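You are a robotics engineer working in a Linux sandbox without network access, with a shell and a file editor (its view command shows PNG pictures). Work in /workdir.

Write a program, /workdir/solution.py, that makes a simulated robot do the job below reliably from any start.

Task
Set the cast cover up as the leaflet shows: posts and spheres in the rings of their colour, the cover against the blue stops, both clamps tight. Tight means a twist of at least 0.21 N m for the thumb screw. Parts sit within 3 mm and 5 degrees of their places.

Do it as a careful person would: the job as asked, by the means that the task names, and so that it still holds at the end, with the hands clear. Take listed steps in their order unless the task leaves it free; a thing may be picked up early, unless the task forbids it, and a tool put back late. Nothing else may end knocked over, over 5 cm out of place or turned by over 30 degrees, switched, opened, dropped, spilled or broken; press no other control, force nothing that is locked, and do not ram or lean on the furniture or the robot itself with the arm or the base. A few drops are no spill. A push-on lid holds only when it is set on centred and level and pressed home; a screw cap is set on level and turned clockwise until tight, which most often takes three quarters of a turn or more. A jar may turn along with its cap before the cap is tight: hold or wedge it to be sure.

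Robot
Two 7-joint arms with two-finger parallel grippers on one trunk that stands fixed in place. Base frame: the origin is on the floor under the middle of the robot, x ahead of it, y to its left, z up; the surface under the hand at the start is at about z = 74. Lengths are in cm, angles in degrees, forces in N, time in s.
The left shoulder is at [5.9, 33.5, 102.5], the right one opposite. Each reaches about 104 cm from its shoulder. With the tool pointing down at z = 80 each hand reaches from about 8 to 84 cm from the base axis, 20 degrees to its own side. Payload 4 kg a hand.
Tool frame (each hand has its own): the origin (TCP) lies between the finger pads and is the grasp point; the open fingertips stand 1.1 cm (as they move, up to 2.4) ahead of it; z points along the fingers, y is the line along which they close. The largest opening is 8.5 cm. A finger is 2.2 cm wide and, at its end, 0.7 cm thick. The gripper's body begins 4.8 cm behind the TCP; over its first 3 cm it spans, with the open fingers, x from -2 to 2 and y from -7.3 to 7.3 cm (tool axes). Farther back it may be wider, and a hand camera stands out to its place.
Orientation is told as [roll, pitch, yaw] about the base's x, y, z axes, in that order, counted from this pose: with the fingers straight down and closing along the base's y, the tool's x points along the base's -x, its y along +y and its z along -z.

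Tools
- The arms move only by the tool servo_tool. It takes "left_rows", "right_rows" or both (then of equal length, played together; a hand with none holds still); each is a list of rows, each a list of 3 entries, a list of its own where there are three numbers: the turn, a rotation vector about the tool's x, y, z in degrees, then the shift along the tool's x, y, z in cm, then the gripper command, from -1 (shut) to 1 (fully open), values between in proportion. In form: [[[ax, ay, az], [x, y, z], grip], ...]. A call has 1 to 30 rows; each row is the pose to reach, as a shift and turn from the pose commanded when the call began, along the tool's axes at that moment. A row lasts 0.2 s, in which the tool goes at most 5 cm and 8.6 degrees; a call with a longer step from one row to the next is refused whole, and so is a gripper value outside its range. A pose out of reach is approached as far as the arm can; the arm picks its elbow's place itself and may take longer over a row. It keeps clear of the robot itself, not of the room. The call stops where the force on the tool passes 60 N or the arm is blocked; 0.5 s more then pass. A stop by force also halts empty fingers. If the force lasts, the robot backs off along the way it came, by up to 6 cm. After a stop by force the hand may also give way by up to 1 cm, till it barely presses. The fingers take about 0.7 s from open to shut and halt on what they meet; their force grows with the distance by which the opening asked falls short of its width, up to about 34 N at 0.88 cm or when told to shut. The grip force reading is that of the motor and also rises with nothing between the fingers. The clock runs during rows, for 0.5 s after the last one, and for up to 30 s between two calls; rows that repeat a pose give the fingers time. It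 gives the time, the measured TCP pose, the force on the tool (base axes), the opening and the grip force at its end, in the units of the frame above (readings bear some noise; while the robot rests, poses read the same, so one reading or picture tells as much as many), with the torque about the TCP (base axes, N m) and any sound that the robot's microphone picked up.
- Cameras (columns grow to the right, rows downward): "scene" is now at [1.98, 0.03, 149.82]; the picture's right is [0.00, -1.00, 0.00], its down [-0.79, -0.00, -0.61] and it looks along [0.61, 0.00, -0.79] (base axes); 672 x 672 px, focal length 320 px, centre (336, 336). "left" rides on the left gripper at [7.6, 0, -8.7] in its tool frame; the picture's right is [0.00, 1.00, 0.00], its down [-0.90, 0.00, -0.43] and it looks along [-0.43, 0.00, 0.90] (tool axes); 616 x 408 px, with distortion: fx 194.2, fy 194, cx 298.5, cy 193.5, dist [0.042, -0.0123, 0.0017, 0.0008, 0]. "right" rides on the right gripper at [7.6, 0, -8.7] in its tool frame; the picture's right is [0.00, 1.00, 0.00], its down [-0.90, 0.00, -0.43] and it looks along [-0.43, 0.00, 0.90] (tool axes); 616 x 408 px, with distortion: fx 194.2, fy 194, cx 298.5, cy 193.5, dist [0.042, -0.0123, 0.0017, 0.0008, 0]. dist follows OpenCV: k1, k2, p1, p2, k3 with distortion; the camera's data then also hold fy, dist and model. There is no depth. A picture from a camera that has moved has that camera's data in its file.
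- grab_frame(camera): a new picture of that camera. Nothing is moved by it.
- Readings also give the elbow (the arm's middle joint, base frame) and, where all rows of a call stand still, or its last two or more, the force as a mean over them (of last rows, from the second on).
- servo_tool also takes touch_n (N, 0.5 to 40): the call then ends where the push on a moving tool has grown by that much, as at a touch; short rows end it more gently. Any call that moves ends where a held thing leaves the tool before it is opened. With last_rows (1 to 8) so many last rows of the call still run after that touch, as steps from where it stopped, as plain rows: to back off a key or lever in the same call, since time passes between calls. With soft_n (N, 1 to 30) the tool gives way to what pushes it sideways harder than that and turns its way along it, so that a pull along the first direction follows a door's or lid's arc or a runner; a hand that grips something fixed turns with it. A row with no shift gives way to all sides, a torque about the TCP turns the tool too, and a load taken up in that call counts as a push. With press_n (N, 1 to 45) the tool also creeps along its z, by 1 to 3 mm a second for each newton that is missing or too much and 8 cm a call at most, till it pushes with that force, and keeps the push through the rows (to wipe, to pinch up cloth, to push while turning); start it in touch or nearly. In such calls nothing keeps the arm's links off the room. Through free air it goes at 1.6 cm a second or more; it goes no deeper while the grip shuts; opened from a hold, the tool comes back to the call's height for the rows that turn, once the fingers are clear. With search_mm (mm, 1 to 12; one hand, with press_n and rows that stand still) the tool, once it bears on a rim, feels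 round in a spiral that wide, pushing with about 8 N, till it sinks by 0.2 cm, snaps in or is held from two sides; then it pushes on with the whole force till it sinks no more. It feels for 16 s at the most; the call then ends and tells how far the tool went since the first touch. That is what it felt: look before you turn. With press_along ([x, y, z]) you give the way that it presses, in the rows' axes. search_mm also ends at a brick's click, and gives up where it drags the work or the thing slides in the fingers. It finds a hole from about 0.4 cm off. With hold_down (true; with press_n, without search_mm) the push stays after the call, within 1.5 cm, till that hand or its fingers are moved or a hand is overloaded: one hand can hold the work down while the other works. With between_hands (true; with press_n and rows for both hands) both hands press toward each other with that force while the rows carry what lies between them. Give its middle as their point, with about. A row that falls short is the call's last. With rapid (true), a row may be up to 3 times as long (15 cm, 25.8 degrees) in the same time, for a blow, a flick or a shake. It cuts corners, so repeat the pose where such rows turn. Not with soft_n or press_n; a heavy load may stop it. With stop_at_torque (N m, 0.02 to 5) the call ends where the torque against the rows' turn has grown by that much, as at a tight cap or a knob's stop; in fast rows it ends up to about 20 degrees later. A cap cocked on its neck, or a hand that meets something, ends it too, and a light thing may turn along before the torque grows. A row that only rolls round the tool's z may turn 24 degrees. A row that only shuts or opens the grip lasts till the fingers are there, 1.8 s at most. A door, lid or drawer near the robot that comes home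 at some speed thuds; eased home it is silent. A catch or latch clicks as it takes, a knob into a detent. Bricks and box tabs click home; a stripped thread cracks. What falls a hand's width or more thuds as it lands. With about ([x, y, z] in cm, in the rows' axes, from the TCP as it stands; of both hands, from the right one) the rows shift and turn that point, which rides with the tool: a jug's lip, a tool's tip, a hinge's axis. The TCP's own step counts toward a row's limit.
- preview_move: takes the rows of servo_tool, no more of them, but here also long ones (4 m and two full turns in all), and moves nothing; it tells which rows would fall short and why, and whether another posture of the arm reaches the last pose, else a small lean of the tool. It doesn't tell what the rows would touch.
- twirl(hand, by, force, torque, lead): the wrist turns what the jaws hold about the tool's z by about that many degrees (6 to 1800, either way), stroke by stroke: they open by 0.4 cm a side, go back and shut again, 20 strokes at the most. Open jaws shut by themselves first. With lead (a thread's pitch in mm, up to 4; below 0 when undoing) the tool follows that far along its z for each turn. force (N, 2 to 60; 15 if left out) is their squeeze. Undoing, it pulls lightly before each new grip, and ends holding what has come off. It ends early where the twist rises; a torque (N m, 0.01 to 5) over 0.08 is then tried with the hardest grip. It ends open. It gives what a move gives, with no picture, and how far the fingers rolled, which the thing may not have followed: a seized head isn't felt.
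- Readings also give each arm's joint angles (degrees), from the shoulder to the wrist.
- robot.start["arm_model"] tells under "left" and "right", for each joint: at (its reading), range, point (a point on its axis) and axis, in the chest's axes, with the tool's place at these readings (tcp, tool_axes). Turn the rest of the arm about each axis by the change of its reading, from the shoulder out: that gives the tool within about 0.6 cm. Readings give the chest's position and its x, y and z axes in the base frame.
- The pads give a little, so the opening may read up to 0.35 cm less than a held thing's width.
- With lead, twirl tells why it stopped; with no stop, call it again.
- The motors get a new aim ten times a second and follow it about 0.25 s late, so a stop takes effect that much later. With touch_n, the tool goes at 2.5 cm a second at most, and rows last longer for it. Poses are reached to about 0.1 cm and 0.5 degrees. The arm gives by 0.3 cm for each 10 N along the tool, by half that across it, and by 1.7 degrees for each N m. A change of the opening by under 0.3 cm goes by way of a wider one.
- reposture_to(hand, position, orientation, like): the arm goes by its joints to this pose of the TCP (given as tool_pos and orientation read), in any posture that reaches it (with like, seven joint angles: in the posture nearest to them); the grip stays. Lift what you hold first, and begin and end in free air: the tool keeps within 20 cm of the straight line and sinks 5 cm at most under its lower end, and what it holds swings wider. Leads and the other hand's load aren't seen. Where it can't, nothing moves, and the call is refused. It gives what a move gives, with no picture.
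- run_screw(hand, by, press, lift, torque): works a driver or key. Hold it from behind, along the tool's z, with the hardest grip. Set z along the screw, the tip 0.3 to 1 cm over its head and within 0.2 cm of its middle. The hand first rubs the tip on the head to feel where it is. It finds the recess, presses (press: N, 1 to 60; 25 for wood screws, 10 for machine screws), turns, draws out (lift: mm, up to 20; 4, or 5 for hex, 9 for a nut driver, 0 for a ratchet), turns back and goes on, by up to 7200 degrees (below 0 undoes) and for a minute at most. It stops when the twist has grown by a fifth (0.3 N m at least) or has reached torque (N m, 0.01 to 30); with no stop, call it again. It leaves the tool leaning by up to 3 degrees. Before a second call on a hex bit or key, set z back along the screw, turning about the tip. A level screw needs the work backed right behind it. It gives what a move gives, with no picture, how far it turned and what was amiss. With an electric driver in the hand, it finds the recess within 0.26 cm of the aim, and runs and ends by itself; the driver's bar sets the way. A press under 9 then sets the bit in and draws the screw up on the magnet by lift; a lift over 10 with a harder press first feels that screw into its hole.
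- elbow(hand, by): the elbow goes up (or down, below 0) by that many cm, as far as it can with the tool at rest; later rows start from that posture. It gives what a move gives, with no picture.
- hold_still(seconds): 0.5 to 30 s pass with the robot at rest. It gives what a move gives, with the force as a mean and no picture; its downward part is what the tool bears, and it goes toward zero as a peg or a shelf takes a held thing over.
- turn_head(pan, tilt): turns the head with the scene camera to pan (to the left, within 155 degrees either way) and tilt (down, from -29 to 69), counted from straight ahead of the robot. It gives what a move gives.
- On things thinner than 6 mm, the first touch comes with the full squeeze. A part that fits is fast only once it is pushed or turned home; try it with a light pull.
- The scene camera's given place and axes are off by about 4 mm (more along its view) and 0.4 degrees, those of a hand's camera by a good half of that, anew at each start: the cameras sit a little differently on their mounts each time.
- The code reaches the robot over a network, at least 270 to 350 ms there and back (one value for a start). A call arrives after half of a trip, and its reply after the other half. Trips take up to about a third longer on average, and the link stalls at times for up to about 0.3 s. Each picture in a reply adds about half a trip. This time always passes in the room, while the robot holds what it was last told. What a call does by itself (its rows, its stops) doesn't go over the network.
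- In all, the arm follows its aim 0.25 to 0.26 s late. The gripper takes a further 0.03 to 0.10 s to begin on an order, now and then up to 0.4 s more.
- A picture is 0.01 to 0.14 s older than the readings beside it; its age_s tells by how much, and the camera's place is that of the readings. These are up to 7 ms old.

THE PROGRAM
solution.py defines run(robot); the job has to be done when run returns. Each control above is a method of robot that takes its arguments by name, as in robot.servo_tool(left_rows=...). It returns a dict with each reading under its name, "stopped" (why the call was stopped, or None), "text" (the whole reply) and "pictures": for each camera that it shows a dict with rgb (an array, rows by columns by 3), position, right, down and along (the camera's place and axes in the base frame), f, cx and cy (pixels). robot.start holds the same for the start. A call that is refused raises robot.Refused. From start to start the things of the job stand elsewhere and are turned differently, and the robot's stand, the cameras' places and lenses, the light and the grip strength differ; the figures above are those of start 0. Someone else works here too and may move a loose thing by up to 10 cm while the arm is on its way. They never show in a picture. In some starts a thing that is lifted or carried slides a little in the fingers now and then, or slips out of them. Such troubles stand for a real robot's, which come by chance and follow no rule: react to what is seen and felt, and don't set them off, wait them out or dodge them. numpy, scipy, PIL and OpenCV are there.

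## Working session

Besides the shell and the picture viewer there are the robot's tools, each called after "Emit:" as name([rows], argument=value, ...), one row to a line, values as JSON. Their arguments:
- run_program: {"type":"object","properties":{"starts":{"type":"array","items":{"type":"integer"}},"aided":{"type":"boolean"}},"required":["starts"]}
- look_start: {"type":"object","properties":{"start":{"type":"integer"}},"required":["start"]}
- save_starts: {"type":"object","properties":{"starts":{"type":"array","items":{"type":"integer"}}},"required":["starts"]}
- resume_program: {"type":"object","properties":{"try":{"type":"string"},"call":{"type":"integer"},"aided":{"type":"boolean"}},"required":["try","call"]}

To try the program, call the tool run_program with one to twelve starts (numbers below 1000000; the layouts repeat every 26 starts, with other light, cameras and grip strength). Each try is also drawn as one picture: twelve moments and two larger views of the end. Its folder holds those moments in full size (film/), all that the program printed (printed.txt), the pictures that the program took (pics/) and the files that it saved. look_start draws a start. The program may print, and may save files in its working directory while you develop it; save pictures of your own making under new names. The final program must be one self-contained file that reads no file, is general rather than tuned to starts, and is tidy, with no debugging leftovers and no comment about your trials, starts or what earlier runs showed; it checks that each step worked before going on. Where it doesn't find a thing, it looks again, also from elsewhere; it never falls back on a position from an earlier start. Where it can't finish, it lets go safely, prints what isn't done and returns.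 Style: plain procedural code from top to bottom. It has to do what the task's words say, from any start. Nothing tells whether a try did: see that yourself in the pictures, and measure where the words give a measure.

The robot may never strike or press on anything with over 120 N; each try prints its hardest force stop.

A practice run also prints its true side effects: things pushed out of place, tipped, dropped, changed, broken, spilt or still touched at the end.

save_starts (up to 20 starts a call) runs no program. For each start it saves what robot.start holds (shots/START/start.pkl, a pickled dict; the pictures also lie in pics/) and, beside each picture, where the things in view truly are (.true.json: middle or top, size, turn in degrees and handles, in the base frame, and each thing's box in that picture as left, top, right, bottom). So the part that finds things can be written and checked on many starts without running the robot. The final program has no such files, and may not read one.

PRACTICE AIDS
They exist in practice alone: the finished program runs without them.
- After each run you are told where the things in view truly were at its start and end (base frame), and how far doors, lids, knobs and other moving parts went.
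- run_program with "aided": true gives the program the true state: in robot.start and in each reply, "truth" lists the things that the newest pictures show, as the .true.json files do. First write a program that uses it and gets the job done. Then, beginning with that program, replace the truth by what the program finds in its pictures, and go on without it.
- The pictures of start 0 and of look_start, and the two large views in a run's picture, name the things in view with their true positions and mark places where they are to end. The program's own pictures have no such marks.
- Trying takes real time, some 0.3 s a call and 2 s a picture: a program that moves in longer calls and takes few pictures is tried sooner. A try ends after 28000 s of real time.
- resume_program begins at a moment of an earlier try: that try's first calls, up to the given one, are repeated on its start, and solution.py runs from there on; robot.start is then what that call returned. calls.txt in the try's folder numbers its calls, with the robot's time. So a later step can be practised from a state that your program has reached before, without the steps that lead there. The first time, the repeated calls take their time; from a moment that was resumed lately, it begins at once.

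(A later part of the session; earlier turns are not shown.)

```bash
cd /workdir; cat src/d_motion.py src/e_plan.py
```

```text
# ---------------------------------------------------------------- moving

def call(name, **arguments):
    """The robot's reply; a refused call counts as a stopped one."""
    try:
        reply = getattr(S['robot'], name)(**arguments)
    except S['robot'].Refused as refusal:
        return {'stopped': 'refused', 'text': str(refusal)}
    if 'left_tool_pos' in reply:
        S['now'] = reply
    return reply


def tool(hand):
    roll, pitch, yaw = S['now'][hand + '_orientation']
    return shift(S['now'][hand + '_tool_pos']) @ turn(Z * yaw) @ turn(Y * pitch) @ turn(X * roll) @ turn(Y * 180)


def arm_shape(hand, poses):
    """Reach, wrist bend and wrist roll of the arm at these tool poses, with its elbow up and a little out."""
    shoulder = S['shoulder'][hand]
    wrist = poses[..., :3, 3] - WRIST * poses[..., :3, 2]
    reach = norm(wrist - shoulder, axis=-1, keepdims=True)
    line = (wrist - shoulder) / reach
    along = (UPPER_ARM ** 2 - FOREARM ** 2 + reach ** 2) / (2 * reach)
    up = unit(Z - line * line[..., 2:])
    out = 0.9 * up + 0.43 * SIDE[hand] * np.cross(up, line)
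    elbow = shoulder + along * line + out * np.sqrt(np.maximum(UPPER_ARM ** 2 - along ** 2, 0))
    f = np.einsum('...i,...ij->...j', unit(wrist - elbow), poses[..., :3, :3])
    return reach[..., 0], angle_of(f[..., 2]), np.degrees(np.arctan2(-f[..., 1], f[..., 0]))


def arm(hand, angles):
    """The tool's pose and the joints' places and axes at these joint angles."""
    model, pose = S['arms'][hand], shift(S['chest'])
    points, axes = [], []
    for point, axis, change in zip(np.array(model['point']), np.array(model['axis']), angles - model['at']):
        points.append(apply(pose, point))
        axes.append(pose[:3, :3] @ axis)
        pose = pose @ shift(point) @ turn(axis * change) @ shift(-point)
    return pose @ pose_from(model['tcp'], model['tool_axes']), np.array(points), np.array(axes)


def within_joints(hand, poses):
    """Whether the arm, turning its joints as little as it can, follows these poses within their ranges and with its elbow up."""
    angles, (low, high) = np.array(S['now'][hand + '_joint angles']), np.transpose(S['arms'][hand]['range'])
    pose, points, axes = arm(hand, angles)
    for target in poses:
        slopes = np.c_[np.cross(axes, pose[:3, 3] - points) / 100, axes]
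        error = np.r_[(target - pose)[:3, 3] / 100, np.radians(turn_of(target @ inv(pose)))]
        step = np.degrees(slopes @ np.linalg.solve(slopes.T @ slopes + 1e-5 * np.eye(6), error))
        angles = angles + step
        pose, points, axes = arm(hand, angles)
        if beyond(angles, low - 1, high + 1).any() or points[3, 2] < 100 or abs(step).max() > 40:
            return False
    return angles[5] > 5 and not beyond(angles, low + 4, high - 4).any()


def sweep(start, end, extra_roll=0, turning=(0, 1)):
    """Poses on the line from start to end; the tool turns over the given stretch of it."""
    lean = swing(start[:3, 2], end[:3, 2])
    roll = turn_of(inv(turn(lean) @ start) @ end)[2]
    roll -= extra_roll * np.sign(roll)
    path = np.array([turn(lean * s) @ start @ turn(Z * roll * s) for s in np.interp(np.linspace(0, 1, 41), turning, (0, 1))])
    path[:, :3, 3] = np.linspace(start[:3, 3], end[:3, 3], 41)
    return path


def to_rows(base, poses, hand):
    local = inv(base) @ np.asarray(poses)
    grip = float(np.clip(2 * S['opening'][hand] / FULL_OPENING - 1, -1, 1))
    return [[w.tolist(), pose[:3, 3].tolist(), grip] for w, pose in zip(turn_of(local), local)]


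def follow(paths, step=4.6, rest=0, **options):
    """Leads one hand or both through their lists of poses, in rows of at most that step."""
    times = {}
    for hand, path in paths.items():
        path = np.array([tool(hand), *path])
        moves = inv(path[:-1]) @ path[1:]
        lengths = np.maximum(norm(moves[:, :3, 3], axis=1) / step, norm(turn_of(moves), axis=1) / 8)
        times[hand] = path, moves, np.r_[0, np.cumsum(lengths + 1e-9)]
    count = max(1, int(np.ceil(max(t[-1] for _, _, t in times.values()))))
    stations = {}
    for hand, (path, moves, t) in times.items():
        places = np.interp(np.linspace(0, t[-1], count + 1), t, np.arange(len(t)))
        legs = np.minimum(places.astype(int), len(moves) - 1)
        stations[hand] = [path[i] @ shift(moves[i, :3, 3] * s) @ turn(turn_of(moves[i]) * s)
                          for i, s in zip(legs, places - legs)]
        stations[hand] += stations[hand][-1:] * rest
    first = 0
    while first < count + rest:
        last = min(first + 30, count + rest)
        while any(norm(turn_of(inv(p[first]) @ np.array(p[first:last + 1])), axis=1).max() > 172 for p in stations.values()):
            last -= 1
        reply = call('servo_tool', **{hand + '_rows': to_rows(p[first], p[first + 1:last + 1], hand)
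                                      for hand, p in stations.items()}, **options)
        if reply['stopped'] or 'out of reach' in reply['text']:
            break
        first = last
    return reply


# ---------------------------------------------------------------- planning grasps

CELL = 0.1
MAP_CORNER, MAP_SHAPE = np.array([10, -85]), (1100, 1700)
TIGHT, EASY, BODY, TRAVEL = 0.2, 0.4, 0.6, 2.0  # sideways margins of the height maps
BACK_OFF = 9.0  # how far a hand stands back from a grasp to look at it


def end_to_end(low, high):
    return shift(0, 0, (low + high) / 2) @ turn(X * 90), high - low, -0.4, 0.4


def strap_holds(stations):
    return [(shift(x, 0, 0.6) @ turn(X * roll) @ turn(Z * yaw), width, -half, half) for x in stations for yaw in (0, 180)
            for roll, width, half in ((0, 2.0, 0.6), (90, 1.2, 1.0), (-90, 1.2, 1.0))]


# Where the pads may hold a part: a frame whose y is the closing line, the width there, and a stretch of its z.
HOLDS = {
    'standoff': [(np.eye(4), 2.0, 0, 2.4)],
    'button': [(np.eye(4), 1.6, 0, 1.0)],
    'post': [(np.eye(4), 2.0, 0, 4.7)],
    'pillar': [(np.eye(4), 2.0, 0, 4.4)],
    'sphere': [(np.eye(4), 2.5, 3.6, 4.5)],
    'screw': [(np.eye(4), 3.0, 0.75, 2.15)],
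    'cover': [(shift(-0.8, -0.2, 0) @ turn(Z * yaw), 4.0, 2.2, 3.5) for yaw in range(0, 360, 15)],
    'strap': strap_holds((1, 2, 3, 4.5, 6)),
}
# Poorer holds, for a part that lies too close to something for a usual one.
SPARE_HOLDS = {
    'standoff': [end_to_end(-1.3, 2.5)],
    'button': [end_to_end(-0.85, 1.25)],
    'post': [end_to_end(-1.3, 4.95)],
    'pillar': [end_to_end(-1.3, 5.2)],
    'sphere': [(np.eye(4), 1.6, 0, 1.0), end_to_end(-1.3, 5.3)],
    'screw': [(np.eye(4), 0.78, -4.5, -0.6)],
    'strap': strap_holds((-0.8, 0, 7.2, 8.2)),
}
# How far a part goes into its place, and how much of that way it may fall once it is let go.
ENTRY = {'standoff': (1.3, 0.5), 'button': (0.85, 0.3), 'post': (1.3, 0.5), 'pillar': (1.3, 0.5), 'sphere': (1.3, 0.5),
         'strap': (0.8, 0.2), 'screw': (SCREW_LENGTH, 0.0), 'cover': (1.2, 0.0)}


def skin(pieces, spacing):
    """Points all over the surface of the pieces."""
    found = []
    for part in pieces:
        axes = [np.linspace(a, b, int(np.ceil((b - a) / spacing)) + 1) for a, b in zip(part['points'].min(0), part['points'].max(0))]
        grid = np.stack(np.meshgrid(*axes), -1).reshape(-1, 3)
        outside = (grid @ part['planes'][:, :3].T + part['planes'][:, 3]).max(1)
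        found += [part['points'], grid[(outside < 0.01) & (outside > -0.7 * spacing)]]
    return np.vstack(found)


@cache
def hand_skin(opening):
    """Points on the pads and points on the rest of the hand."""
    pieces = hand_pieces(opening)
    return skin(pieces[:4], 0.45), skin(pieces[4:], 1.2)


@cache
def part_skin(kind):
    return skin(solids(kind), 0.4)


def without(*things):
    return [other for other in S['things'] if not any(other is thing for thing in things)]


def terrain(things):
    """Height maps of the table with these things on it, one for each margin."""
    heights = np.full(MAP_SHAPE, S['table'], np.float32)
    for thing in things:
        for part in solids(thing['kind']):
            cells = (apply(thing['pose'], part['points'])[:, :2] - MAP_CORNER) / CELL
            low, high = np.floor(cells.min(0)).astype(int).clip(0), np.minimum(np.ceil(cells.max(0)).astype(int) + 1, MAP_SHAPE)
            grid = level_grid(*[corner + CELL * np.arange(a, b) for corner, a, b in zip(MAP_CORNER, low, high)], 0)
            eye = np.r_[thing['pose'][:2, 3], 1e5]
            window = heights[low[0]:high[0], low[1]:high[1]]
            window[:] = np.maximum(window, 1e5 - cast(part, thing['pose'], eye, (grid - eye) / 1e5))
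    disc = cv2.getStructuringElement(cv2.MORPH_ELLIPSE, (5, 5))
    maps = {}
    for margin in TIGHT, EASY, BODY:
        heights = maps[margin] = cv2.dilate(heights, disc)
    maps[TRAVEL] = cv2.dilate(heights, np.ones((25, 25)))
    return maps


def headroom(points, poses, heights):
    """For each pose, how far the lowest of the points that ride with it keeps above the map."""
    spots = poses[..., :3, :3] @ points.T + poses[..., :3, 3:]
    rows, columns = (((spots[..., i, :] - MAP_CORNER[i]) / CELL + 0.5).astype(int).clip(0, MAP_SHAPE[i] - 1) for i in (0, 1))
    return (spots[..., 2, :] - heights[rows, columns]).min(-1)


def strain(hand, poses):
    """A cost for how awkward these tool poses are for the arm; infinite where it is not to take them."""
    reach, bend, roll = arm_shape(hand, poses)
    lean = angle_of(-poses[..., 2, 2])
    cost = (beyond(reach, 38, 62) / 6) ** 2 + (beyond(bend, 40, 90) / 15) ** 2 + (beyond(roll, -90, 90) / 45) ** 2 + (lean / 60) ** 2
    for other, failed in S['failures']:
        cost = cost + 1.5 * (other == hand) * (angle_between(poses, failed) < 25) * (norm(poses[..., :3, 3] - failed[:3, 3], axis=-1) < 3)
    return np.where(beyond(reach, 30, 69) + beyond(bend, 24, 108) + beyond(roll, -148, 148) + beyond(lean, 0, 66) > 0, np.inf, cost)


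@cache
def grips(kind, spare):
    """Tool poses in the part's frame that hold it, their widths, and a cost for how poor each hold is."""
    found = []
    for frame, width, low, high in (SPARE_HOLDS if spare else HOLDS)[kind]:
        line = np.linspace(low, high, 20)[:, None] * Z
        across = np.arange(-6, 7) * 0.25 if kind in ROUND else [0]
        tips = np.array([(x, 0, z) for x in across for z in np.arange(low - 1.35, high + 0.5, 0.15)])
        leans = {'cover': (-10, 0, 10), 'strap': range(-40, 41, 10)}.get(kind, range(-150, 151, 10) if frame[2, 2] > 0.5 else [0])
        for lean in leans:
            attitude = pointing_down(0, lean)
            x, _, z = np.moveaxis((line - tips[:, None]) @ attitude[:3, :3], -1, 0)
            inside = np.clip(np.minimum(1.1 - abs(x), np.minimum(-z, 3.6 + z)) / 0.35, 0, 1)
            share = np.minimum(inside.mean(1) * max(1, (high - low) / 2.6), 1)
            x, z = ((inside * value).sum(1) / (inside.sum(1) + 1e-9) for value in (x, z))
            costs = 2.5 * spare + 4 * (1 - share) ** 2 + 0.6 * x ** 2 + 0.3 * (z + 1.2) ** 2 + 0.1 * abs(frame[0, 3] - 2) * (kind == 'strap')
            skin_points = apply(inv(frame), part_skin(kind))
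            good = (share > 0.22) & ((skin_points @ attitude[:3, 2]).min() - tips @ attitude[:3, 2] > -5.5)
            good &= (tips[:, 2] > low - 0.1) | (kind != 'cover')
            wider = skin_points[abs(skin_points[:, 1]) > width / 2 + 0.1]
            if spare and len(wider):
                x, _, z = np.moveaxis((wider - tips[:, None]) @ attitude[:3, :3], -1, 0)
                good &= ~((abs(x) < 1.35) & (z < 0.2)).any(1)
            found += [(frame @ shift(tip) @ attitude @ shift(-fingertip(width) * Z), width, cost) for tip, cost in zip(tips[good], costs[good])]
    return [np.array(column) for column in zip(*found)]


def spun(kind, pose):
    """The pose, and for a round part the same place with the part turned about its axis."""
    if kind not in ROUND:
        return pose[None]
    return np.array([pose @ turn(Z * angle) for angle in range(0, 360, 15)])


def squared(thing):
    """The thing's pose, so chosen among those that look alike that its y is level or its z points up."""
    pose = thing['pose']
    if thing['kind'] in ROUND:
        return pose @ turn(Z * np.degrees(np.arctan2(pose[2, 1], pose[2, 0])))
    return pose @ shift(1.2 * Z) @ turn(X * 180) if thing['kind'] == 'strap' and pose[2, 2] < 0 else pose


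def rough_costs(hand, poses, widths, maps, slack):
    """The arm's strain at each pose, where at least the corners of the fingertips are free."""
    costs = strain(hand, poses) + 2 * poses[..., 2, 1] ** 2
    for width in np.unique(widths):
        tips = np.array([(x, side * y, fingertip(width)) for x in (-1.1, 0, 1.1) for side in (-1, 1) for y in (width / 2, width / 2 + 1)])
        chosen = np.isfinite(costs) & (widths == width)
        costs[chosen] += np.where(headroom(tips, poses[chosen], maps[TIGHT]) + slack > 0.13, 0, np.inf)
    return costs


def best_stance(poses, costs, width, maps, slack):
    """The best of these tool poses at which the hand has room to close and open: cost, pose and opening."""
    best = np.inf, None, None
    for i in np.argsort(costs):
        if costs[i] >= best[0]:
            break
        way = np.array([poses[i] @ shift(-back * Z) for back in (0, 1.5, 4, BACK_OFF)])
        for gap, margin, penalty in (0.9, EASY, 0), (0.5, EASY, 0.3), (0.4, TIGHT, 1), (0.25, TIGHT, 2):
            pads, body = hand_skin(width + 2 * gap)
            room = min(headroom(hand_skin(width)[0], poses[i], maps[margin]), headroom(pads, way, maps[margin]).min())
            cost = costs[i] + penalty + 3 * beyond(room, 0.25, np.inf)
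            if room + slack > 0.13 and cost < best[0] and headroom(body, way, maps[BODY]).min() + slack > 0.4:
                best = cost, poses[i], width + 2 * gap
            if best[0] <= costs[i] + penalty:
                break
    return best


def slack_at(kind, goal):
    """How far above its goal a part may be let go."""
    return ENTRY[kind][1] if goal['hole'] else 0.4


def plan_move(hand, thing, goal, maps, spare, like=None):
    """The best way for the hand to take the thing and set it at the goal; its cost is infinite if there is none."""
    kind, slack = thing['kind'], slack_at(thing['kind'], goal)
    holds, widths, hold_costs = grips(kind, spare)
    picks, puts = (spun(kind, pose) @ holds[:, None] for pose in (squared(thing), goal['pose']))
    pick_costs = rough_costs(hand, picks, widths[:, None], maps, 0)
    if like is not None:
        pick_costs += np.minimum(angle_between(picks, like) / 30, 1)
    usable = np.flatnonzero(np.isfinite(pick_costs).any(1))
    put_costs = np.full_like(pick_costs, np.inf)
    put_costs[usable] = rough_costs(hand, puts[usable], widths[usable, None], maps, slack)
    bounds = hold_costs + pick_costs.min(1) + put_costs.min(1)
    best, order = {'cost': np.inf}, np.argsort(bounds)
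    for i in order[np.unique(np.geomspace(1, max(1, np.isfinite(bounds).sum()), 200).astype(int)) - 1]:
        if bounds[i] >= best['cost'] - 0.1:
            break
        pick_cost, pick, opening = best_stance(picks[i], pick_costs[i], widths[i], maps, 0)
        if pick is not None:
            put_cost, put, _ = best_stance(puts[i], put_costs[i], widths[i], maps, slack)
            if hold_costs[i] + pick_cost + put_cost < best['cost']:
                best = {'cost': hold_costs[i] + pick_cost + put_cost, 'hand': hand, 'thing': thing, 'goal': goal, 'spare': spare,
                        'pick': pick, 'opening': opening, 'width': widths[i], 'put': put}
    return best


def cost_of(plan):
    return plan['cost']


def best_move(thing, goals, maps):
    """The cheapest plan that takes the thing to one of the goals; the search ends at one that is good enough."""
    best = {'cost': np.inf}
    aside = centre(thing)[1] - S['plate'][1, 3]
    for spare, hand, goal in product((False, True), sorted(HANDS, key=lambda hand: -SIDE[hand] * aside), goals):
        in_reach = min(SIDE[hand] * aside, SIDE[hand] * (goal['pose'] - S['plate'])[1, 3]) > -22
        if in_reach and best['cost'] > (6 if spare else 3) and not (spare and thing['kind'] == 'cover'):
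            best = min(best, plan_move(hand, thing, goal, maps, spare), key=cost_of)
    return best
```

```bash
cd /workdir; cat src/f_choose.py src/g_travel.py
```

```text
# ---------------------------------------------------------------- choosing the next move

def lies_at(thing, place):
    """Whether the thing is at this place, as closely as the job needs."""
    kind = thing['kind']
    error = inv(place) @ squared(thing)
    tilt = angle_of(error[2, 2])
    if kind == 'screw':
        tip = apply(error, -SCREW_LENGTH * Z)
        return norm(tip[:2]) < 0.6 and tilt < 9 and -0.4 < error[2, 3] < 1.35 and thing.get('faults', 0) < 2
    if kind in ROUND:
        return norm(error[:3, 3]) < 0.3 and tilt < 6
    return norm(error[:2, 3]) < 0.25 and abs(error[2, 3]) < 0.3 and norm(turn_of(error)) < 4.5


def placed(thing):
    """Whether the part is in one of its places; a clamp's parts are so only on top of what they clamp."""
    kind = thing['kind']
    beneath = {'strap': ['cover'], 'screw': ['cover', 'strap']}.get(kind, [])
    return kind in PLACES and any(lies_at(thing, place) for place in places(kind)) and not any(map(open_places, beneath))


def loose_parts():
    return [thing for thing in S['things'] if thing['kind'] in PLACES and not placed(thing)]


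def open_places(kind):
    return [place for place in places(kind) if not any(lies_at(thing, place) for thing in S['things'] if thing['kind'] == kind)]


def spacing(thing, other):
    """How far apart two things are, seen from above."""
    a, b = (apply(t['pose'], part_skin(t['kind']))[:, :2] for t in (thing, other))
    return cKDTree(a).query(b)[0].min()


def in_the_way(kind, place, margin=0.5):
    return [thing for thing in loose_parts() if spacing(thing, {'kind': kind, 'pose': place}) < margin]


def free_spots(maps, near):
    """A few roomy spots on the table, the better ones first."""
    grid = level_grid(*[corner + CELL * np.arange(0, count, 5) for corner, count in zip(MAP_CORNER, MAP_SHAPE)], S['table'])
    local = apply(inv(S['plate']), grid)[..., :2]
    free = (maps[TIGHT][::5, ::5] < S['table'] + 0.1) & ((local > S['edges'][0] + 2) & (local < S['edges'][1] - 2)).all(-1)
    room = cv2.distanceTransform(np.uint8(free), cv2.DIST_L2, 5) * 5 * CELL
    merit = np.minimum(room, 7.5) - 0.03 * norm(grid - near, axis=-1) - 0.2 * (beyond(grid[..., 0], 38, 62) + beyond(grid[..., 1], -45, 45))
    spots = []
    for _ in range(8):
        cell = np.unravel_index(merit.argmax(), merit.shape)
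        spots.append((grid[cell], room[cell]))
        merit[norm(grid - grid[cell], axis=-1) < 9] = -np.inf
    return spots


def parking(thing, maps):
    """Goals at which the thing may wait: empty holes if it stands upright, or else lying on the table."""
    kind, goals = thing['kind'], []
    if kind in ROUND and thing['pose'][2, 2] > 0.9:
        holes = [seat for seat in seats(kind) if abs(seat[1] - S['plate'][1, 3]) > 15 and norm(seat - thing['pose'][:3, 3]) > 2]
        holes = [seat for seat in holes if kind != 'screw' or surface(seat) > S['table'] + 3]
        holes = [seat for seat in holes if headroom(np.r_[seat[:2], surface(seat)][None], np.eye(4), maps[TRAVEL]) > -0.2]
        goals += [{'pose': shift(seat), 'hole': True} for seat in sorted(holes, key=lambda seat: norm(seat - centre(thing)))[:6]]
    lying = turn(Y * LYING_TILT.get(kind, 90)) if kind in ROUND else np.eye(4)
    attitudes = [turn(X * 40), turn(X * -40)] if kind == 'strap' and abs(thing['pose'][2, 1]) > 0.7 else [lying]
    for spot, room in free_spots(maps, centre(thing)):
        for yaw in 0, 45, -45, 90, -90, 135, -135, 180:
            for attitude in attitudes:
                poses = []
                for turned in turn(Z * (yaw + 180)) @ attitude, turn(Z * (yaw + 180)) @ lying:
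                    points = corners({'kind': kind, 'pose': turned})
                    poses.append(shift(spot - np.r_[(points.min(0) + points.max(0))[:2] / 2, points[:, 2].min()]) @ turned)
                if room > 3 and headroom(part_skin(kind), poses[1], maps[BODY]) > -0.05:
                    goals.append({'pose': poses[0], 'rest': poses[1], 'hole': False, 'penalty': 0.5 * beyond(room, 6, np.inf)})
    return goals


def plan_parking(thing, goals=(), absent=()):
    """The best plan that parks the thing such that it can go on to one of the goals, or at least be picked up again."""
    maps = terrain(without(thing, *absent))
    best = {'cost': np.inf}
    for count, spot in enumerate(parking(thing, maps)):
        if best['cost'] < 4 + 0.15 * count:
            break
        first = best_move(thing, [spot], maps)
        cost = first['cost'] + spot.get('penalty', 0)
        if cost < best['cost']:
            waiting = {'kind': thing['kind'], 'pose': spot.get('rest', spot['pose'])}
            cost += best_move(waiting, goals, maps)['cost'] if goals else 0
            if cost < best['cost']:
                best = dict(first, cost=cost)
    return best


def goals_for(thing):
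    """The open places for the thing that nothing else blocks, the nearest first."""
    kind = thing['kind']
    free = [place for place in open_places(kind) if all(other is thing for other in in_the_way(kind, place))]
    return [{'pose': place, 'hole': True} for place in sorted(free, key=lambda place: norm(place[:3, 3] - centre(thing)))]


def next_plan(kind):
    """The next move toward setting the parts of this kind: first whatever is in the way, then a part itself."""
    later = list(PLACES)[list(PLACES).index('cover') + 1:]
    blockers = [thing for place in open_places('cover') for thing in in_the_way('cover', place, 1) if thing['kind'] in later]
    blockers += [thing for place in open_places(kind) for thing in in_the_way(kind, place) if thing['kind'] != kind]
    for thing in sorted(blockers, key=lambda thing: -corners(thing)[:, 2].max()):
        plan = plan_parking(thing, [{'pose': place, 'hole': True} for place in open_places(thing['kind'])])
        plan = plan if plan['cost'] < np.inf else plan_parking(thing)
        if plan['cost'] < np.inf:
            return plan
    parts = [thing for thing in loose_parts() if thing['kind'] == kind]
    best = {'cost': np.inf}
    for thing in sorted(parts, key=lambda thing: -SIDE[S['hand']] * centre(thing)[1]):
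        best = min(best, best_move(thing, goals_for(thing), terrain(without(thing))), key=cost_of)
        if best['cost'] < 3:
            return best
    if best['cost'] > 6 + S['idle']:
        best = min([best, *[plan_parking(thing, goals_for(thing)) for thing in parts]], key=cost_of)
    if best['cost'] < 10 + S['idle']:
        return best
    for thing in parts + blockers:
        for other in sorted(loose_parts(), key=lambda other: spacing(thing, other)):
            if other is not thing and spacing(thing, other) < 6 and plan_parking(thing, absent=[other])['cost'] < min(best['cost'], 99) - 4:
                plan = plan_parking(other)
                if plan['cost'] < np.inf:
                    return plan
    return best


# ---------------------------------------------------------------- travelling clear of everything

HAND_BALLS = np.array([(0, 0, -1, 5), (0, 0, -8, 7.5), (7, 0, -11, 4.5), (2, 0, -16, 7), (0, 0, -24, 6), (0, 0, -32, 7)])
REST_POSTURE = [-20, 25, -45, 100, 20, 70, 70]


def hands_apart(poses, other):
    """The least room between a hand at any of these poses and the other hand."""
    balls = (np.reshape(poses, (-1, 4, 4))[:, :3] @ np.c_[HAND_BALLS[:, :3], np.ones(len(HAND_BALLS))].T).transpose(0, 2, 1)
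    return (norm(balls[:, :, None] - apply(other, HAND_BALLS[:, :3]), axis=-1) - HAND_BALLS[:, 3, None] - HAND_BALLS[:, 3]).min()


def carried(hand):
    """Points on the hand and on what it holds, in the tool frame."""
    points = list(hand_skin(round(max(S['opening'][hand], S['now'][hand + '_width']), 0)))
    if S['load'] and S['load']['hand'] == hand:
        points.append(apply(S['load']['grip'], part_skin(S['load']['kind'])))
    return np.vstack(points)


def route(hand, target):
    """The cheapest way to the target over everything on the table, and whether the joints allow it."""
    heights, points, start, routes = terrain(S['things'])[TRAVEL], carried(hand), tool(hand), []
    if norm((target - start)[:2, 3]) > 10:
        heights = np.maximum(heights, S['table'] + 6)
    for extra_roll, bow, turning in product((0, 360), (0, 10, 20), ((0, 1), (0, 0.5), (0.5, 1))):
        poses = sweep(start, target, extra_roll, turning)
        poses[:, 0, 3] -= bow * np.sin(np.linspace(0, np.pi, len(poses))) ** 0.5
        needed = poses[:, 2, 3] + np.maximum(0, 1.5 - headroom(points, poses, heights))
        needed[1:-1] = np.max([needed[:-2], needed[1:-1], needed[2:]], axis=0)
        needed = np.minimum(np.maximum.accumulate(needed), np.maximum.accumulate(needed[::-1])[::-1])
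        cost = (needed - poses[:, 2, 3]).max() + bow + 0.02 * extra_roll + 4 * (turning != (0, 1))
        poses[:, 2, 3] = needed
        routes.append((cost + 25 * (hands_apart(poses, tool(OTHER[hand])) < 3), poses))
    routes.sort(key=lambda option: option[0])
    for _, poses in routes:
        if within_joints(hand, [*sweep(start, poses[0])[::10], *poses, *sweep(poses[-1], target)[::10]]):
            return poses, True
    return min((poses for _, poses in routes), key=lambda poses: abs(np.unwrap(arm_shape(hand, poses)[2], period=360)).max() // 30), False


def pose_error(hand, target):
    return norm(target[:3, 3] - tool(hand)[:3, 3]), angle_between(tool(hand), target)


def settle(hand, target, tries=3, within=0.08):
    """Corrects the hand's pose until it is at the target; tells whether it came near it."""
    for _ in range(tries):
        distance, angle = pose_error(hand, target)
        if (distance < within and angle < 8 * within) or follow({hand: [target]}, rest=1)['stopped']:
            break
    distance, angle = pose_error(hand, target)
    return distance < 0.5 + within and angle < 4


def travel(hand, poses, target):
    """Up to the poses, along them and down to the target; tells whether the hand got there."""
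    for path in [poses[0]], poses, [target]:
        if len(path) > 1 or pose_error(hand, path[0])[0] > 0.7:
            if follow({hand: path})['stopped'] or pose_error(hand, path[-1])[0] > 2 or pose_error(hand, path[-1])[1] > 10:
                return False
    return settle(hand, target, within=0.5)


def home(hand):
    return shift(44, S['plate'][1, 3] + SIDE[hand] * 42, 99) @ pointing_down(SIDE[hand] * 135)


def go(hand, target, first=True):
    """Takes the hand to the target; tells whether it got there. With first, the other hand makes way for it."""
    other = OTHER[hand]
    if np.less(pose_error(hand, target), (0.5, 3)).all():
        return True
    for again in False, True:
        poses, allowed = route(hand, target)
        if again or not allowed:
            unwind(hand)
            poses, _ = route(hand, target)
        if hands_apart([*poses, target], tool(other)) < 3 or (again and first):
            if not first:
                return False
            go(other, home(other), first=False)
        if travel(hand, poses, target):
            return True
    S['failures'].append((hand, target))
    return False


def unwind(hand):
    """Brings the arm back to its plain posture, high above the table."""
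    raised = shift(Z * max(0, 97 - apply(tool(hand), carried(hand))[:, 2].min())) @ tool(hand)
    follow({hand: [raised, shift(X * min(0, S['plate'][0, 3] + 2 - raised[0, 3])) @ raised] if S['plate'] is not None else [raised]})
    call('reposture_to', hand=hand, position=[40, SIDE[hand] * 30, 102], orientation=[0, 0, SIDE[hand] * 90], like=REST_POSTURE)


# ---------------------------------------------------------------- looking

# Survey stations of the left camera: x and y from the plate, yaw and lean. The right one mirrors them in another order.
STATIONS = [(0, 26, 90, 35), (-7, 10, 170, 0), (-7, 30, 180, 0), (-2, 47, 180, 0), (3, 33, 200, 0), (16, 46, 180, 10),
            (14, 29, 180, 15), (14, 9, 180, 15), (3, 13, 170, 0)]
RIGHT_ORDER = (0, 2, 1, 8, 7, 6, 5, 4, 3)


def snap(hand):
    return make_view(hand, call('grab_frame', camera=hand)['pictures'][hand])


def survey(middle):
    """Pictures of the whole table from both hands; each new survey stands a little elsewhere."""
    offset = np.array([(0, 0), (4, 4), (-3, 2), (2, -2)][S['surveys'] % 4])
    S['surveys'] += 1
    views = []
    for hand in sorted(HANDS, key=lambda hand: SIDE[hand] * tool(hand)[1, 3]):
        S['opening'][hand] = FULL_OPENING
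        unwind(hand)
    for pair in zip(STATIONS, [STATIONS[i] for i in RIGHT_ORDER]):
        paths = {}
        for hand, (x, y, yaw, lean) in zip(HANDS, pair):
            camera = shift(np.clip(middle[0] + x + offset[0], 36, middle[0] + 16), middle[1] + SIDE[hand] * (y + offset[1]), 100)
            paths[hand] = sweep(tool(hand), camera @ pointing_down(SIDE[hand] * yaw, lean) @ shift(-CAMERA_IN_TOOL))
        follow(paths, rest=1)
        views += [snap(hand) for hand in HANDS]
    return views


def revise(things, views):
    """Fits these things anew to the views, and forgets those that are not there any more."""
    for thing in things:
        backs = nearest_views([backdrop(view, without(thing)) for view in views], centre(thing))
        known = judged(fit(thing, backs, (4, 3, 2, 2)), backs)
        if known['outline'] <= 20:
            continue
        other = refit(thing, backs)
        needed = 1.15 * known['score'] + 0.2 if known.get('credit', 1) > 1 and not known['sunk'] else 0
        if convincing(other) and other['score'] > needed and merit_of(other) > merit_of(known) and norm(centre(other) - centre(thing)) < 3:
            thing.update({'credit': 1, **other})
        elif known['match'] < 0:
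            forget(thing)
        elif convincing(known) and norm(apply(known['pose'] - thing['pose'], spine(thing['kind'])[0]), axis=1).max() > 0.12:
            thing.update(known)


def search():
    """Surveys the table anew, checks the parts that the cover doesn't hide and looks for what is missing."""
    views = [prepare(view) for view in survey(S['plate'][:2, 3])]
    hidden = () if open_places('cover') else ('standoff', 'button')
    revise([thing for thing in S['things'] if thing['kind'] in PLACES and thing['kind'] not in hidden], views)
    find_missing(views)


def inspect(thing, hand, stance):
    """Two close pictures of the thing, the last from this stance; tells whether it is still known."""
    aside = stance[:3, 1] * (1, 1, 0) * 7
    beside = min((shift(side * aside) @ stance for side in (1, -1)),
                 key=lambda pose: min(strain(hand, pose), 50) + 0.05 * norm((pose - tool(hand))[:3, 3]))
    beside = shift(Z * max(0, 1.5 - headroom(carried(hand), beside, terrain(S['things'])[TRAVEL]))) @ beside
    views = []
    for pose in beside, stance:
        go(hand, pose)
        views.append(prepare(snap(hand)))
    revise([thing, *[other for other in loose_parts() if other is not thing and spacing(thing, other) < 4]], views)
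    if any(missing(kind) for kind in COUNTS):
        find_missing(views)
    return any(other is thing for other in S['things'])


def watch(hand, point, poses):
    """Sets the other hand's camera beside the point, clear of the hand's poses; tells whether it got there."""
    other, heights = OTHER[hand], terrain(S['things'])[TRAVEL]
    best, best_cost = None, 12
    for yaw, distance, height in product(range(0, 360, 15), (21, 26), (96, 99)):
        facing = pointing_down(yaw, 56)
        toward = unit(facing[:3, 2] * (1, 1, 0))
        pose = shift(*(point - distance * toward)[:2], height) @ facing @ shift(-CAMERA_IN_TOOL)
        cost = (strain(other, pose) + 2 * (1 - abs(toward @ poses[0][:3, 1])) + 0.2 * (distance - 21) + 0.2 * (height - 96)
                + 3 * beyond(SIDE[other] * toward[1], -1, -0.5) + 0.01 * angle_between(tool(other), pose))
        if cost < best_cost and hands_apart(poses, pose) > 3.5 and headroom(carried(other), pose, heights) > 1:
            best, best_cost = pose, cost
    return best is not None and (max(pose_error(other, best)) < 3 or go(other, best, first=False))
```

```bash
cd /workdir; cat src/h_handle.py src/x_debug.py
```

```text
# ---------------------------------------------------------------- picking up and setting down

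def set_fingers(hand, opening):
    S['opening'][hand] = opening
    call('servo_tool', **{hand + '_rows': to_rows(tool(hand), [tool(hand)], hand)})


def holding():
    """Whether the load is still between the fingers; if not, it counts as missing from now on."""
    load = S['load']
    if load and abs(S['now'][load['hand'] + '_width'] - load['width']) > 0.45:
        S['load'] = None
    return S['load'] is not None


def withdraw(hand, opening):
    """Opens the fingers and draws them back along their own line."""
    set_fingers(hand, opening)
    S['load'] = None
    follow({hand: [tool(hand) @ shift(-BACK_OFF * Z)]})


def reach_for(hand, pose, opening):
    """Brings the open fingers along their own line to the pose; tells whether they got there untouched."""
    S['opening'][hand] = opening
    if not go(hand, pose @ shift(-BACK_OFF * Z)):
        return False
    near = pose @ shift(-4 * Z)
    if not follow({hand: [near]}, step=0.5, touch_n=12)['stopped'] and settle(hand, near):
        if not follow({hand: [pose]}, step=0.5, touch_n=6)['stopped'] or pose_error(hand, pose)[0] < 0.3:
            return True
    follow({hand: [pose @ shift(-BACK_OFF * Z)]})
    return False


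def centred(grip, kind, width):
    """A part's pose in the tool frame once the closing pads have centred and squared it."""
    holds = [hold for hold in HOLDS[kind] + SPARE_HOLDS.get(kind, []) if hold[1] == width]
    own, _, low, high = max(holds, key=lambda hold: abs((grip @ hold[0])[1, 1]) - 0.001 * norm((grip @ hold[0])[:3, 3]))
    frame = grip @ own
    middle = apply(frame, (low + high) / 2 * Z)
    on_flats = kind == 'strap' or own[2, 2] < 0.5
    tilt = swing(frame[:3, 1], np.sign(frame[1, 1]) * Y) if on_flats else swing(frame[:3, 2], frame[:3, 2] * (1, 0, 1))
    return shift(middle * (1, 0, 1)) @ turn(tilt) @ shift(-middle) @ grip


def pick_up(plan):
    """Grasps the thing as planned and lifts it clear; tells whether it is in the hand."""
    hand, thing = plan['hand'], plan['thing']
    if not reach_for(hand, plan['pick'], plan['opening']):
        return False
    set_fingers(hand, 0)
    S['load'] = {'hand': hand, 'kind': thing['kind'], 'width': plan['width'],
                 'grip': centred(inv(tool(hand)) @ squared(thing), thing['kind'], plan['width'])}
    rise = 2.5 + (thing['kind'] == 'screw') * thing['pose'][2, 2]
    stuck = holding() and follow({hand: [shift(rise * Z) @ tool(hand)]}, step=0.5, touch_n=22)['stopped']
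    if holding() and not stuck:
        S['things'] = without(thing)
        return True
    withdraw(hand, max(plan['opening'], min(S['now'][hand + '_width'] + 0.5, FULL_OPENING)))
    if stuck and thing['kind'] == 'screw' and thing['pose'][2, 2] > 0.98:
        turn_screw(thing, by=-1800, lead=-1.25)
    else:
        forget(thing)
    return False


def turn_screw(screw, **twirl):
    """Twirls an upright thumb screw by its knob until the robot stops; returns the hand, and why it stopped."""
    maps, options = terrain(without(screw)), []
    poses = spun('screw', shift(apply(screw['pose'], 0.95 * Z))) @ pointing_down(0) @ shift(-fingertip(3.0) * Z)
    for hand in HANDS:
        costs = strain(hand, poses) + (arm_shape(hand, poses)[2] / 90) ** 2
        options.append((*best_stance(poses, costs, 3.0, maps, 0)[:2], hand))
    _, pose, hand = min(options, key=lambda option: option[0])
    if pose is None or not reach_for(hand, pose, 4.8):
        return hand, ''
    for _ in range(4):
        stopped = call('twirl', hand=hand, **twirl)['stopped']
        if stopped or S['now'][hand + '_width'] < 3.2:
            break
    withdraw(hand, 4.8)
    return hand, stopped or ''


def measure_grip(hands):
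    """Corrects where the load sits in the fingers, from the pictures of these hands."""
    load = S['load']
    kind, pose = load['kind'], tool(load['hand'])
    backs = [backdrop(prepare(snap(hand)), S['things']) for hand in hands]
    x, y, z = pose[:3, :3].T
    freedom = np.array([np.r_[0.3 * x, 0, 0, 0], np.r_[0.03 * y, 0, 0, 0], np.r_[0.3 * z, 0, 0, 0],
                        np.r_[0, 0, 0, 6 * y], np.r_[0, 0, 0, 0.7 * x], np.r_[0, 0, 0, (6 if kind == 'cover' else 0.7) * z]])
    guesses = [{'kind': kind, 'pose': shift(-sag * Z) @ pose @ turn(Y * angle) @ load['grip'], 'freedom': freedom,
                'credit': 1 / (1 + 0.1 * sag + 0.005 * abs(angle))} for sag in (0, 0.7) for angle in (0, -15, 15)]
    if len(hands) == 1:
        guesses.append({'kind': kind, 'pose': pose @ load['grip'], 'freedom': 0.02 * freedom, 'credit': AT_REST})
    found = max((judged(fit(guess, backs), backs) for guess in guesses), key=merit_of)
    if found['support'] > 0.15 and found['match'] > 0:
        load['grip'] = inv(pose) @ found['pose']


def stance_at(goal, near):
    """The tool pose that sets the load at the goal, as like this one as may be, and the opening to let go with."""
    load, maps = S['load'], terrain(S['things'])
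    kind, pose = load['kind'], goal['pose']
    if kind in ROUND:
        held = near @ load['grip']
        pose = shift(pose[:3, 3] - held[:3, 3]) @ held
        pose[:3, :3] = turn(swing(held[:3, 2], goal['pose'][:3, 2]))[:3, :3] @ held[:3, :3]
    poses = spun(kind, pose) @ inv(load['grip'])
    costs = np.minimum(strain(load['hand'], poses), 20) + angle_between(poses, near) / 15
    return best_stance(poses, costs, load['width'], maps, slack_at(kind, goal) + 0.2)[1:]


def above(pose):
    """The tool pose raised so far that the load is in plain view and clear of everything."""
    load = S['load']
    lowest = apply(pose @ load['grip'], part_skin(load['kind']))[:, 2].min()
    room = headroom(carried(load['hand']), pose, terrain(S['things'])[TRAVEL])
    return shift(Z * max(S['plate'][2, 3] + 8.5 - lowest, 1.7 - room)) @ pose


def feel_for_hole(hand, force=8):
    down = (tool(hand)[:3, :3].T @ -Z).tolist()
    follow({hand: [tool(hand)]}, rest=2, press_n=force, press_along=down, search_mm=5)


def push_in(hand, pose, kind):
    """Lowers the load into its hole, feeling for it if it lands on the rim; tells whether it went in."""
    depth = ENTRY[kind][0]
    if not settle(hand, shift(Z * (depth + 1.3)) @ pose):
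        return False
    follow({hand: [shift(Z * depth) @ pose, shift(-0.3 * Z) @ pose]}, step=0.35, touch_n=8, soft_n=2)
    if holding() and tool(hand)[2, 3] - pose[2, 3] > depth - 0.4:
        feel_for_hole(hand)
    return holding() and tool(hand)[2, 3] - pose[2, 3] < depth - 0.35


def push_screw_in(hand, pose):
    """Lowers the screw through its strap until its tip stands in the thread; tells whether it got there."""
    load = S['load']
    origin = (pose @ load['grip'])[:3, 3]
    holes = [apply(strap['pose'], SCREW_REACH * X) for strap in S['things'] if strap['kind'] == 'strap']
    aside = min((hole - origin for hole in holes), key=norm) * (1, 1, 0)
    if not push_in(hand, shift(aside + 5.25 * Z) @ pose, 'post'):
        return False
    follow({hand: [shift(2 * Z) @ pose]}, step=0.5, touch_n=8, soft_n=3)
    follow({hand: [pose]}, step=0.3, touch_n=8, soft_n=2)
    return holding() and tool(hand)[2, 3] - pose[2, 3] < 1.1


def slide_to_stops(hand, pose):
    """Lowers the cover a little short of its stops and slides it up to them; tells whether it got there."""
    inward = S['plate'][:3, :3] @ (X + Y)
    start = shift(-0.45 * inward) @ pose
    if not settle(hand, shift(2.5 * Z) @ start):
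        return False
    follow({hand: [shift(0.3 * Z) @ start]}, step=0.5, touch_n=6)
    if tool(hand)[2, 3] - pose[2, 3] > 0.7:
        return False
    settle(hand, shift(0.05 * inward + 0.3 * Z) @ pose, within=0.05)
    follow({hand: [shift(0.05 * inward - 0.3 * Z) @ pose]}, step=0.2, touch_n=6)
    return holding()


def lay_down(hand, pose):
    if not settle(hand, shift(2 * Z) @ pose, within=0.3):
        return False
    follow({hand: [shift(-0.1 * Z) @ pose]}, step=0.4, touch_n=5)
    return holding()


def set_down(goal, pose):
    """Carries the load to the goal, lets go of it there and looks at it; tells whether it got there."""
    hand, kind = S['load']['hand'], S['load']['kind']
    for _ in range(3):
        if not go(hand, above(pose)) or not holding():
            return False
        watched = goal['hole'] and watch(hand, goal['pose'][:3, 3], [tool(hand), pose, pose @ shift(-BACK_OFF * Z)])
        cameras = HANDS if watched else [hand]
        if goal['hole']:
            measure_grip(cameras)
        pose, opening = stance_at(goal, pose)
        if pose is None or (pose_error(hand, above(pose))[1] > 12 and not go(hand, above(pose))) or not holding():
            return False
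        if not goal['hole']:
            done = lay_down(hand, pose)
        elif kind == 'cover':
            done = slide_to_stops(hand, pose)
        else:
            done = push_screw_in(hand, pose) if kind == 'screw' else push_in(hand, pose, kind)
        if not holding():
            return False
        if done:
            height = (tool(hand) @ S['load']['grip'])[2, 3] - goal['pose'][2, 3]
            thing = seated(kind, shift(Z * height * (kind == 'screw')) @ goal['pose']) if goal['hole'] else lying(kind, goal['rest'])
            withdraw(hand, opening)
            S['things'].append(thing)
            revise([thing], [prepare(snap(camera)) for camera in cameras])
            return True
        follow({hand: [above(pose)]})
    return False


def put_aside():
    """Lays the load down on a free spot of the table."""
    load = S['load']
    thing = {'kind': load['kind'], 'pose': tool(load['hand']) @ load['grip']}
    for spot, _ in free_spots(terrain(S['things']), centre(thing)):
        pose = shift(spot - np.r_[centre(thing)[:2], corners(thing)[:, 2].min()]) @ tool(load['hand'])
        pose = shift(Z * max(0, S['table'] + 0.2 - apply(pose, carried(load['hand']))[:, 2].min())) @ pose
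        if strain(load['hand'], pose) < np.inf and go(load['hand'], above(pose)):
            break
    else:
        pose = shift(Z * (S['table'] - corners(thing)[:, 2].min())) @ tool(load['hand'])
    follow({load['hand']: [pose]}, step=0.5, touch_n=5)
    withdraw(load['hand'], load['width'] + 1.5)


def move_part(plan):
    """Looks closely at the part, then picks it up and sets it down as planned; tells whether nothing went amiss."""
    hand, thing, goal = plan['hand'], plan['thing'], plan['goal']
    S['hand'], S['opening'][hand] = hand, plan['opening']
    if not inspect(thing, hand, plan['pick'] @ shift(-BACK_OFF * Z)):
        return True
    checked = plan_move(hand, thing, goal, terrain(without(thing)), plan['spare'], plan['pick'])
    if checked['cost'] > plan['cost'] + 2 + S['idle'] or placed(thing):
        return True
    if not pick_up(checked):
        S['failures'].append((hand, checked['pick']))
        return False
    if set_down(goal, checked['put']):
        return True
    if holding():
        S['failures'].append((hand, checked['put']))
        put_aside()
    return False


def tighten(screw):
    """Turns the thumb screw in; tells whether it resists with the twist asked for and is seen down on its strap."""
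    hand, stopped = turn_screw(screw, by=1800, lead=1.25, torque=TIGHTENING_TORQUE)
    place = min(places('screw'), key=lambda place: norm(place - screw['pose']))
    if 'twist' in stopped:
        screw.update(seated('screw', shift(0.3 * Z) @ place))
        watched = watch(hand, place[:3, 3], [tool(hand)])
        revise([screw], [prepare(snap(camera)) for camera in (HANDS if watched else [hand])])
    screw['tight'] = 'twist' in stopped and screw['pose'][2, 3] - place[2, 3] < 0.45
    screw['faults'] = screw.get('faults', 0) + (not screw['tight'])
    return screw['tight']


# ---------------------------------------------------------------- the job

def find_everything():
    """Finds the plate, calibrates the cameras on it and finds the things; tells whether the plate was found."""
    first = [make_view(name, picture) for name, picture in S['now']['pictures'].items()]
    place = find_plate(first)
    for _ in range(3):
        views = survey((52, 0) if place is None else place)
        place = find_plate(views) if place is None else place
        S['plate'] = None if place is None else calibrate(views + [view for view in first if view['name'] in HANDS], place)
        if S['plate'] is not None:
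            break
        place = None
    else:
        return False
    S['table'], S['things'] = S['plate'][2, 3] - PLATE_THICKNESS, [{'kind': 'plate', 'pose': S['plate']}]
    S['edges'] = np.array([[-19, -55], [40, 55]])
    S['edges'] = find_table_edges([prepare(view) for view in views])
    find_missing([prepare(view) for view in views])
    return True


def next_step():
    """The kind of part that the leaflet's first unfinished step is about, or None."""
    for kind in PLACES:
        if open_places(kind) or (kind == 'screw' and slack_screws()):
            return kind


def slack_screws():
    return [thing for thing in S['things'] if thing['kind'] == 'screw' and placed(thing) and not thing.get('tight')]


def count_lost():
    return sum(map(missing, (*COUNTS, *FIXTURES)))


def count_done():
    return sum(placed(thing) + thing.get('tight', False) for thing in S['things'])


def advance(kind):
    """Makes one move on this step; tells whether nothing went amiss."""
    if not open_places(kind):
        return tighten(slack_screws()[0])
    plan = next_plan(kind)
    return plan['cost'] < np.inf and move_part(plan)


def work():
    """Goes from move to move, with a new survey whenever something is amiss and as the last check."""
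    if count_lost():
        search()
    for _ in range(90):
        kind, lost, done = next_step(), count_lost(), count_done()
        smooth = kind is not None and advance(kind)
        S['idle'] = 0 if count_done() > done else S['idle'] + 1
        if not smooth or count_lost() > lost:
            search()
            if next_step() is None or S['idle'] > 12:
                return


def run(robot):
    start = robot.start
    S.clear()
    S.update(robot=robot, now=start, arms=start['arm_model'], chest=start['chest position'],
             plate=None, things=[], load=None, failures=[], forgotten=[], surveys=0, idle=0, hand='left', tan={},
             opening=dict.fromkeys(HANDS, FULL_OPENING), mounts={name: np.eye(4) for name in start['pictures']},
             shoulder={hand: np.add(start['chest position'], start['arm_model'][hand]['point'][1]) for hand in HANDS})
    if not find_everything():
        print('Not done: the fixture plate was not found.')
        return
    work()
    for hand in HANDS:
        go(hand, home(hand))
    print('Done.' if next_step() is None else f'Not done: the leaflet\'s steps from the {next_step()} on.')


# ---- development logging
import pickle as _pk, time as _time, traceback as _tb
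_LOG = open('log.txt', 'w'); _N = [0]; _T0 = _time.time(); _REC = open('rec.pkl', 'wb')
np.set_printoptions(suppress=True, linewidth=220, precision=2)
def _log(*a):
    print('%3d %6.1f' % (_N[0], S['now']['clock']), *a, file=_LOG, flush=True)
def _rel(p):
    return (np.array(p) - S['plate'][:3, 3]).round(2) if S.get('plate') is not None else np.round(p, 2)
def _tilt(p): return float(np.degrees(np.arccos(np.clip(p[2, 2], -1, 1))))
def _state():
    return {k: v for k, v in S.items() if k not in ('robot', 'now')} | {'now': {k: v for k, v in S['now'].items() if k not in ('pictures', 'arm_model')}}
def _rec(tag, **k):
    _pk.dump(dict(tag=tag, n=_N[0], S=_state(), **k), _REC); _REC.flush()
_call = call
def call(name, **a):
    _N[0] += 1
    try:
        r = _call(name, **a)
    except Exception as e:
        _log('REFUSED', name, e); raise
    if name == 'grab_frame':
        p = r['pictures'][a['camera']]; S['truth'] = r.get('truth')
        _pk.dump(dict(tag='pic', n=_N[0], hand=a['camera'], pic={k: v for k, v in p.items() if k != 'rgb'}, truth=r.get('truth'), now=_state()['now']), _REC)
        return r
    hs = [h for h in HANDS if h + '_rows' in a or a.get('hand') == h]
    opts = {k: v for k, v in a.items() if 'rows' not in k and k not in ('hand', 'like', 'press_along', 'position', 'orientation')}
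    txt = ' | '.join(l for l in r['text'].split('\n') if not any(l.startswith(k) for k in ('clock', 'left_', 'right_', 'chest', 'head', 'left joints', 'right joints')))[:330]
    for h in hs:
        _log('    .', name[:5], h[0], len(a.get(h + '_rows', [])), opts or '', _rel(r[h + '_tool_pos']), 'w%.2f' % r[h + '_width'], 'F', np.round(r[h + '_wrist_force']).astype(int), 'Tz%.2f' % r[h + '_torque'][2], 'J', np.round(r[h + '_joint angles']).astype(int), r['stopped'] or '', txt)
    return r
_snap = snap
def snap(hand):
    v = _snap(hand); v['n'] = _N[0]; return v
def _truth(kind, pose):
    names = {'standoff': 'standoff', 'rest button': 'button', 'stop post': 'post', 'datum sphere': 'sphere', 'heel pillar': 'pillar', 'clamp strap': 'strap', 'cast gearbox cover': 'cover', 'thumb screw': 'screw'}
    P = np.vstack([p['points'] for p in MODELS[kind]]); c = apply(pose, (P.min(0) + P.max(0)) / 2)
    m = min((x for x in S.get('truth') or [] if names.get(x['name']) == kind), key=lambda x: norm(c - x['centre']), default=None)
    return '' if m is None or norm(c - m['centre']) > 3 else 'ERR %s true tilt %s' % ((c - m['centre']).round(2), m['tilt'])
def _wrap(name, before=None, after=None):
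    f = globals()[name]
    def g(*a, **k):
        t = _time.time(); x = before(*a, **k) if before else None
        r = f(*a, **k)
        if after: after(r, x, _time.time() - t, *a, **k)
        return r
    globals()[name] = g
def _desc(t): return '%s %s t%.0f' % (t['kind'], _rel(t['pose'][:3, 3]), _tilt(t['pose']))
def _lean(p): return float(np.degrees(np.arccos(np.clip(-p[2, 2], -1, 1))) * np.sign(p[2, 0] + 1e-9))
def _b_rev(things, views):
    _rec('revise', ids=[[o is t for o in S['things']].index(True) for t in things], views=[v.get('n') for v in views]); return [t['pose'] for t in things]
def _a_rev(r, old, dt, things, views):
    for t, p in zip(things, old):
        gone = not any(o is t for o in S['things'])
        if len(things) < 4 or gone or t['pose'] is not p:
            _log('  revise', _desc(t), 'GONE' if gone else 'kept' if t['pose'] is p else 'moved %s' % (centre(t) - centre({'kind': t['kind'], 'pose': p})).round(2), 'placed' * placed(t), _truth(t['kind'], t['pose']), '%.1fs' % dt)
_wrap('revise', _b_rev, _a_rev)
def _b_fm(views):
    _rec('find', views=[v.get('n') for v in views]); return list(S['things'])
def _a_fm(r, old, dt, views):
    for t in S['things']:
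        if not any(o is t for o in old): _log('  found', _desc(t), 'm%.2f s%.2f' % (t['match'], t['support']))
    _log('FIND %.0fs missing' % dt, {k: missing(k) for k in (*COUNTS, *FIXTURES) if missing(k)})
_wrap('find_missing', _b_fm, _a_fm)
def _a_np(p, x, dt, kind):
    if p['cost'] == np.inf: _log('PLAN', kind, 'NONE', [_desc(t) for t in loose_parts() if t['kind'] == kind])
    else: _log('PLAN', _desc(p['thing']), p['hand'], 'to', _rel(p['goal']['pose'][:3, 3]), 'SPARE' * p['spare'], 'cost %.1f lean %.0f %.0f gap %.2f %.1fs' % (p['cost'], _lean(p['pick']), _lean(p['put']), (p['opening'] - p['width']) / 2, dt))
_wrap('next_plan', lambda kind: _rec('plan', kind=kind), _a_np)
def _b_mg(hands):
    return S['load']['grip'], _N[0], dict(S['load'])
def _a_mg(r, x, dt, hands):
    l = S['load']; T = tool(l['hand']); a, b = T @ x[0], T @ l['grip']; tip = Z * MODELS[l['kind']][-1]['points'][:, 2].min() * (l['kind'] in ROUND)
    _rec('grip', before=x[2], views=list(range(x[1] + 1, _N[0] + 1)))
    _log('  grip', len(hands), 'tip moved', (apply(b, tip) - apply(a, tip)).round(2), 'turned', turn_of(b @ inv(a)).round(1), 'prior', _truth(l['kind'], a), 'fit', _truth(l['kind'], b))
_wrap('measure_grip', _b_mg, _a_mg)
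_wrap('pick_up', None, lambda r, x, dt, p: _log('  pick', 'ok' if r else 'FAILED', 'lean %.0f' % _lean(p['pick']), 'gap %.2f' % ((p['opening'] - p['width']) / 2)))
for _n in ('push_in', 'push_screw_in', 'slide_to_stops', 'lay_down'):
    _wrap(_n, None, lambda r, x, dt, hand, pose, *a, _n=_n: _log('  ' + _n, 'ok' if r else 'FAILED', 'off', (tool(hand) - pose)[:3, 3].round(2)))
_wrap('feel_for_hole', lambda *a, **k: _log('  FEEL'))
_wrap('put_aside', lambda *a, **k: _log('  PUT ASIDE'))
_wrap('search', lambda *a, **k: _log('SEARCH'))
_wrap('tighten', lambda s: _log('TIGHTEN', _desc(s)), lambda r, x, dt, s: _log('  tight', r, _desc(s)))
_wrap('turn_screw', None, lambda r, x, dt, s, **k: _log('  twirled', k, r))
_wrap('unwind', lambda h: _log('  unwind', h))
_wrap('go', None, lambda r, x, dt, hand, t, **k: r or _log('  GO FAILED', hand, _rel(t[:3, 3]), np.round(pose_error(hand, t), 1), np.round(arm_shape(hand, t))))
_wrap('watch', None, lambda r, x, dt, *a: r or _log('  NO WATCH'))
_run = run
def run(robot):
    try:
        _run(robot)
    except Exception:
        _LOG.write(_tb.format_exc()); _LOG.flush(); print(_tb.format_exc()[-700:])
    [_log('  final', _desc(t), placed(t), t.get('tight', '')) for t in S['things'] if t['kind'] in PLACES and (t['kind'] not in ROUND or t['kind'] == 'screw' or not placed(t))]; _rec('end'); _log('END real %.0f s' % (_time.time() - _T0), next_step()); _REC.close()
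```

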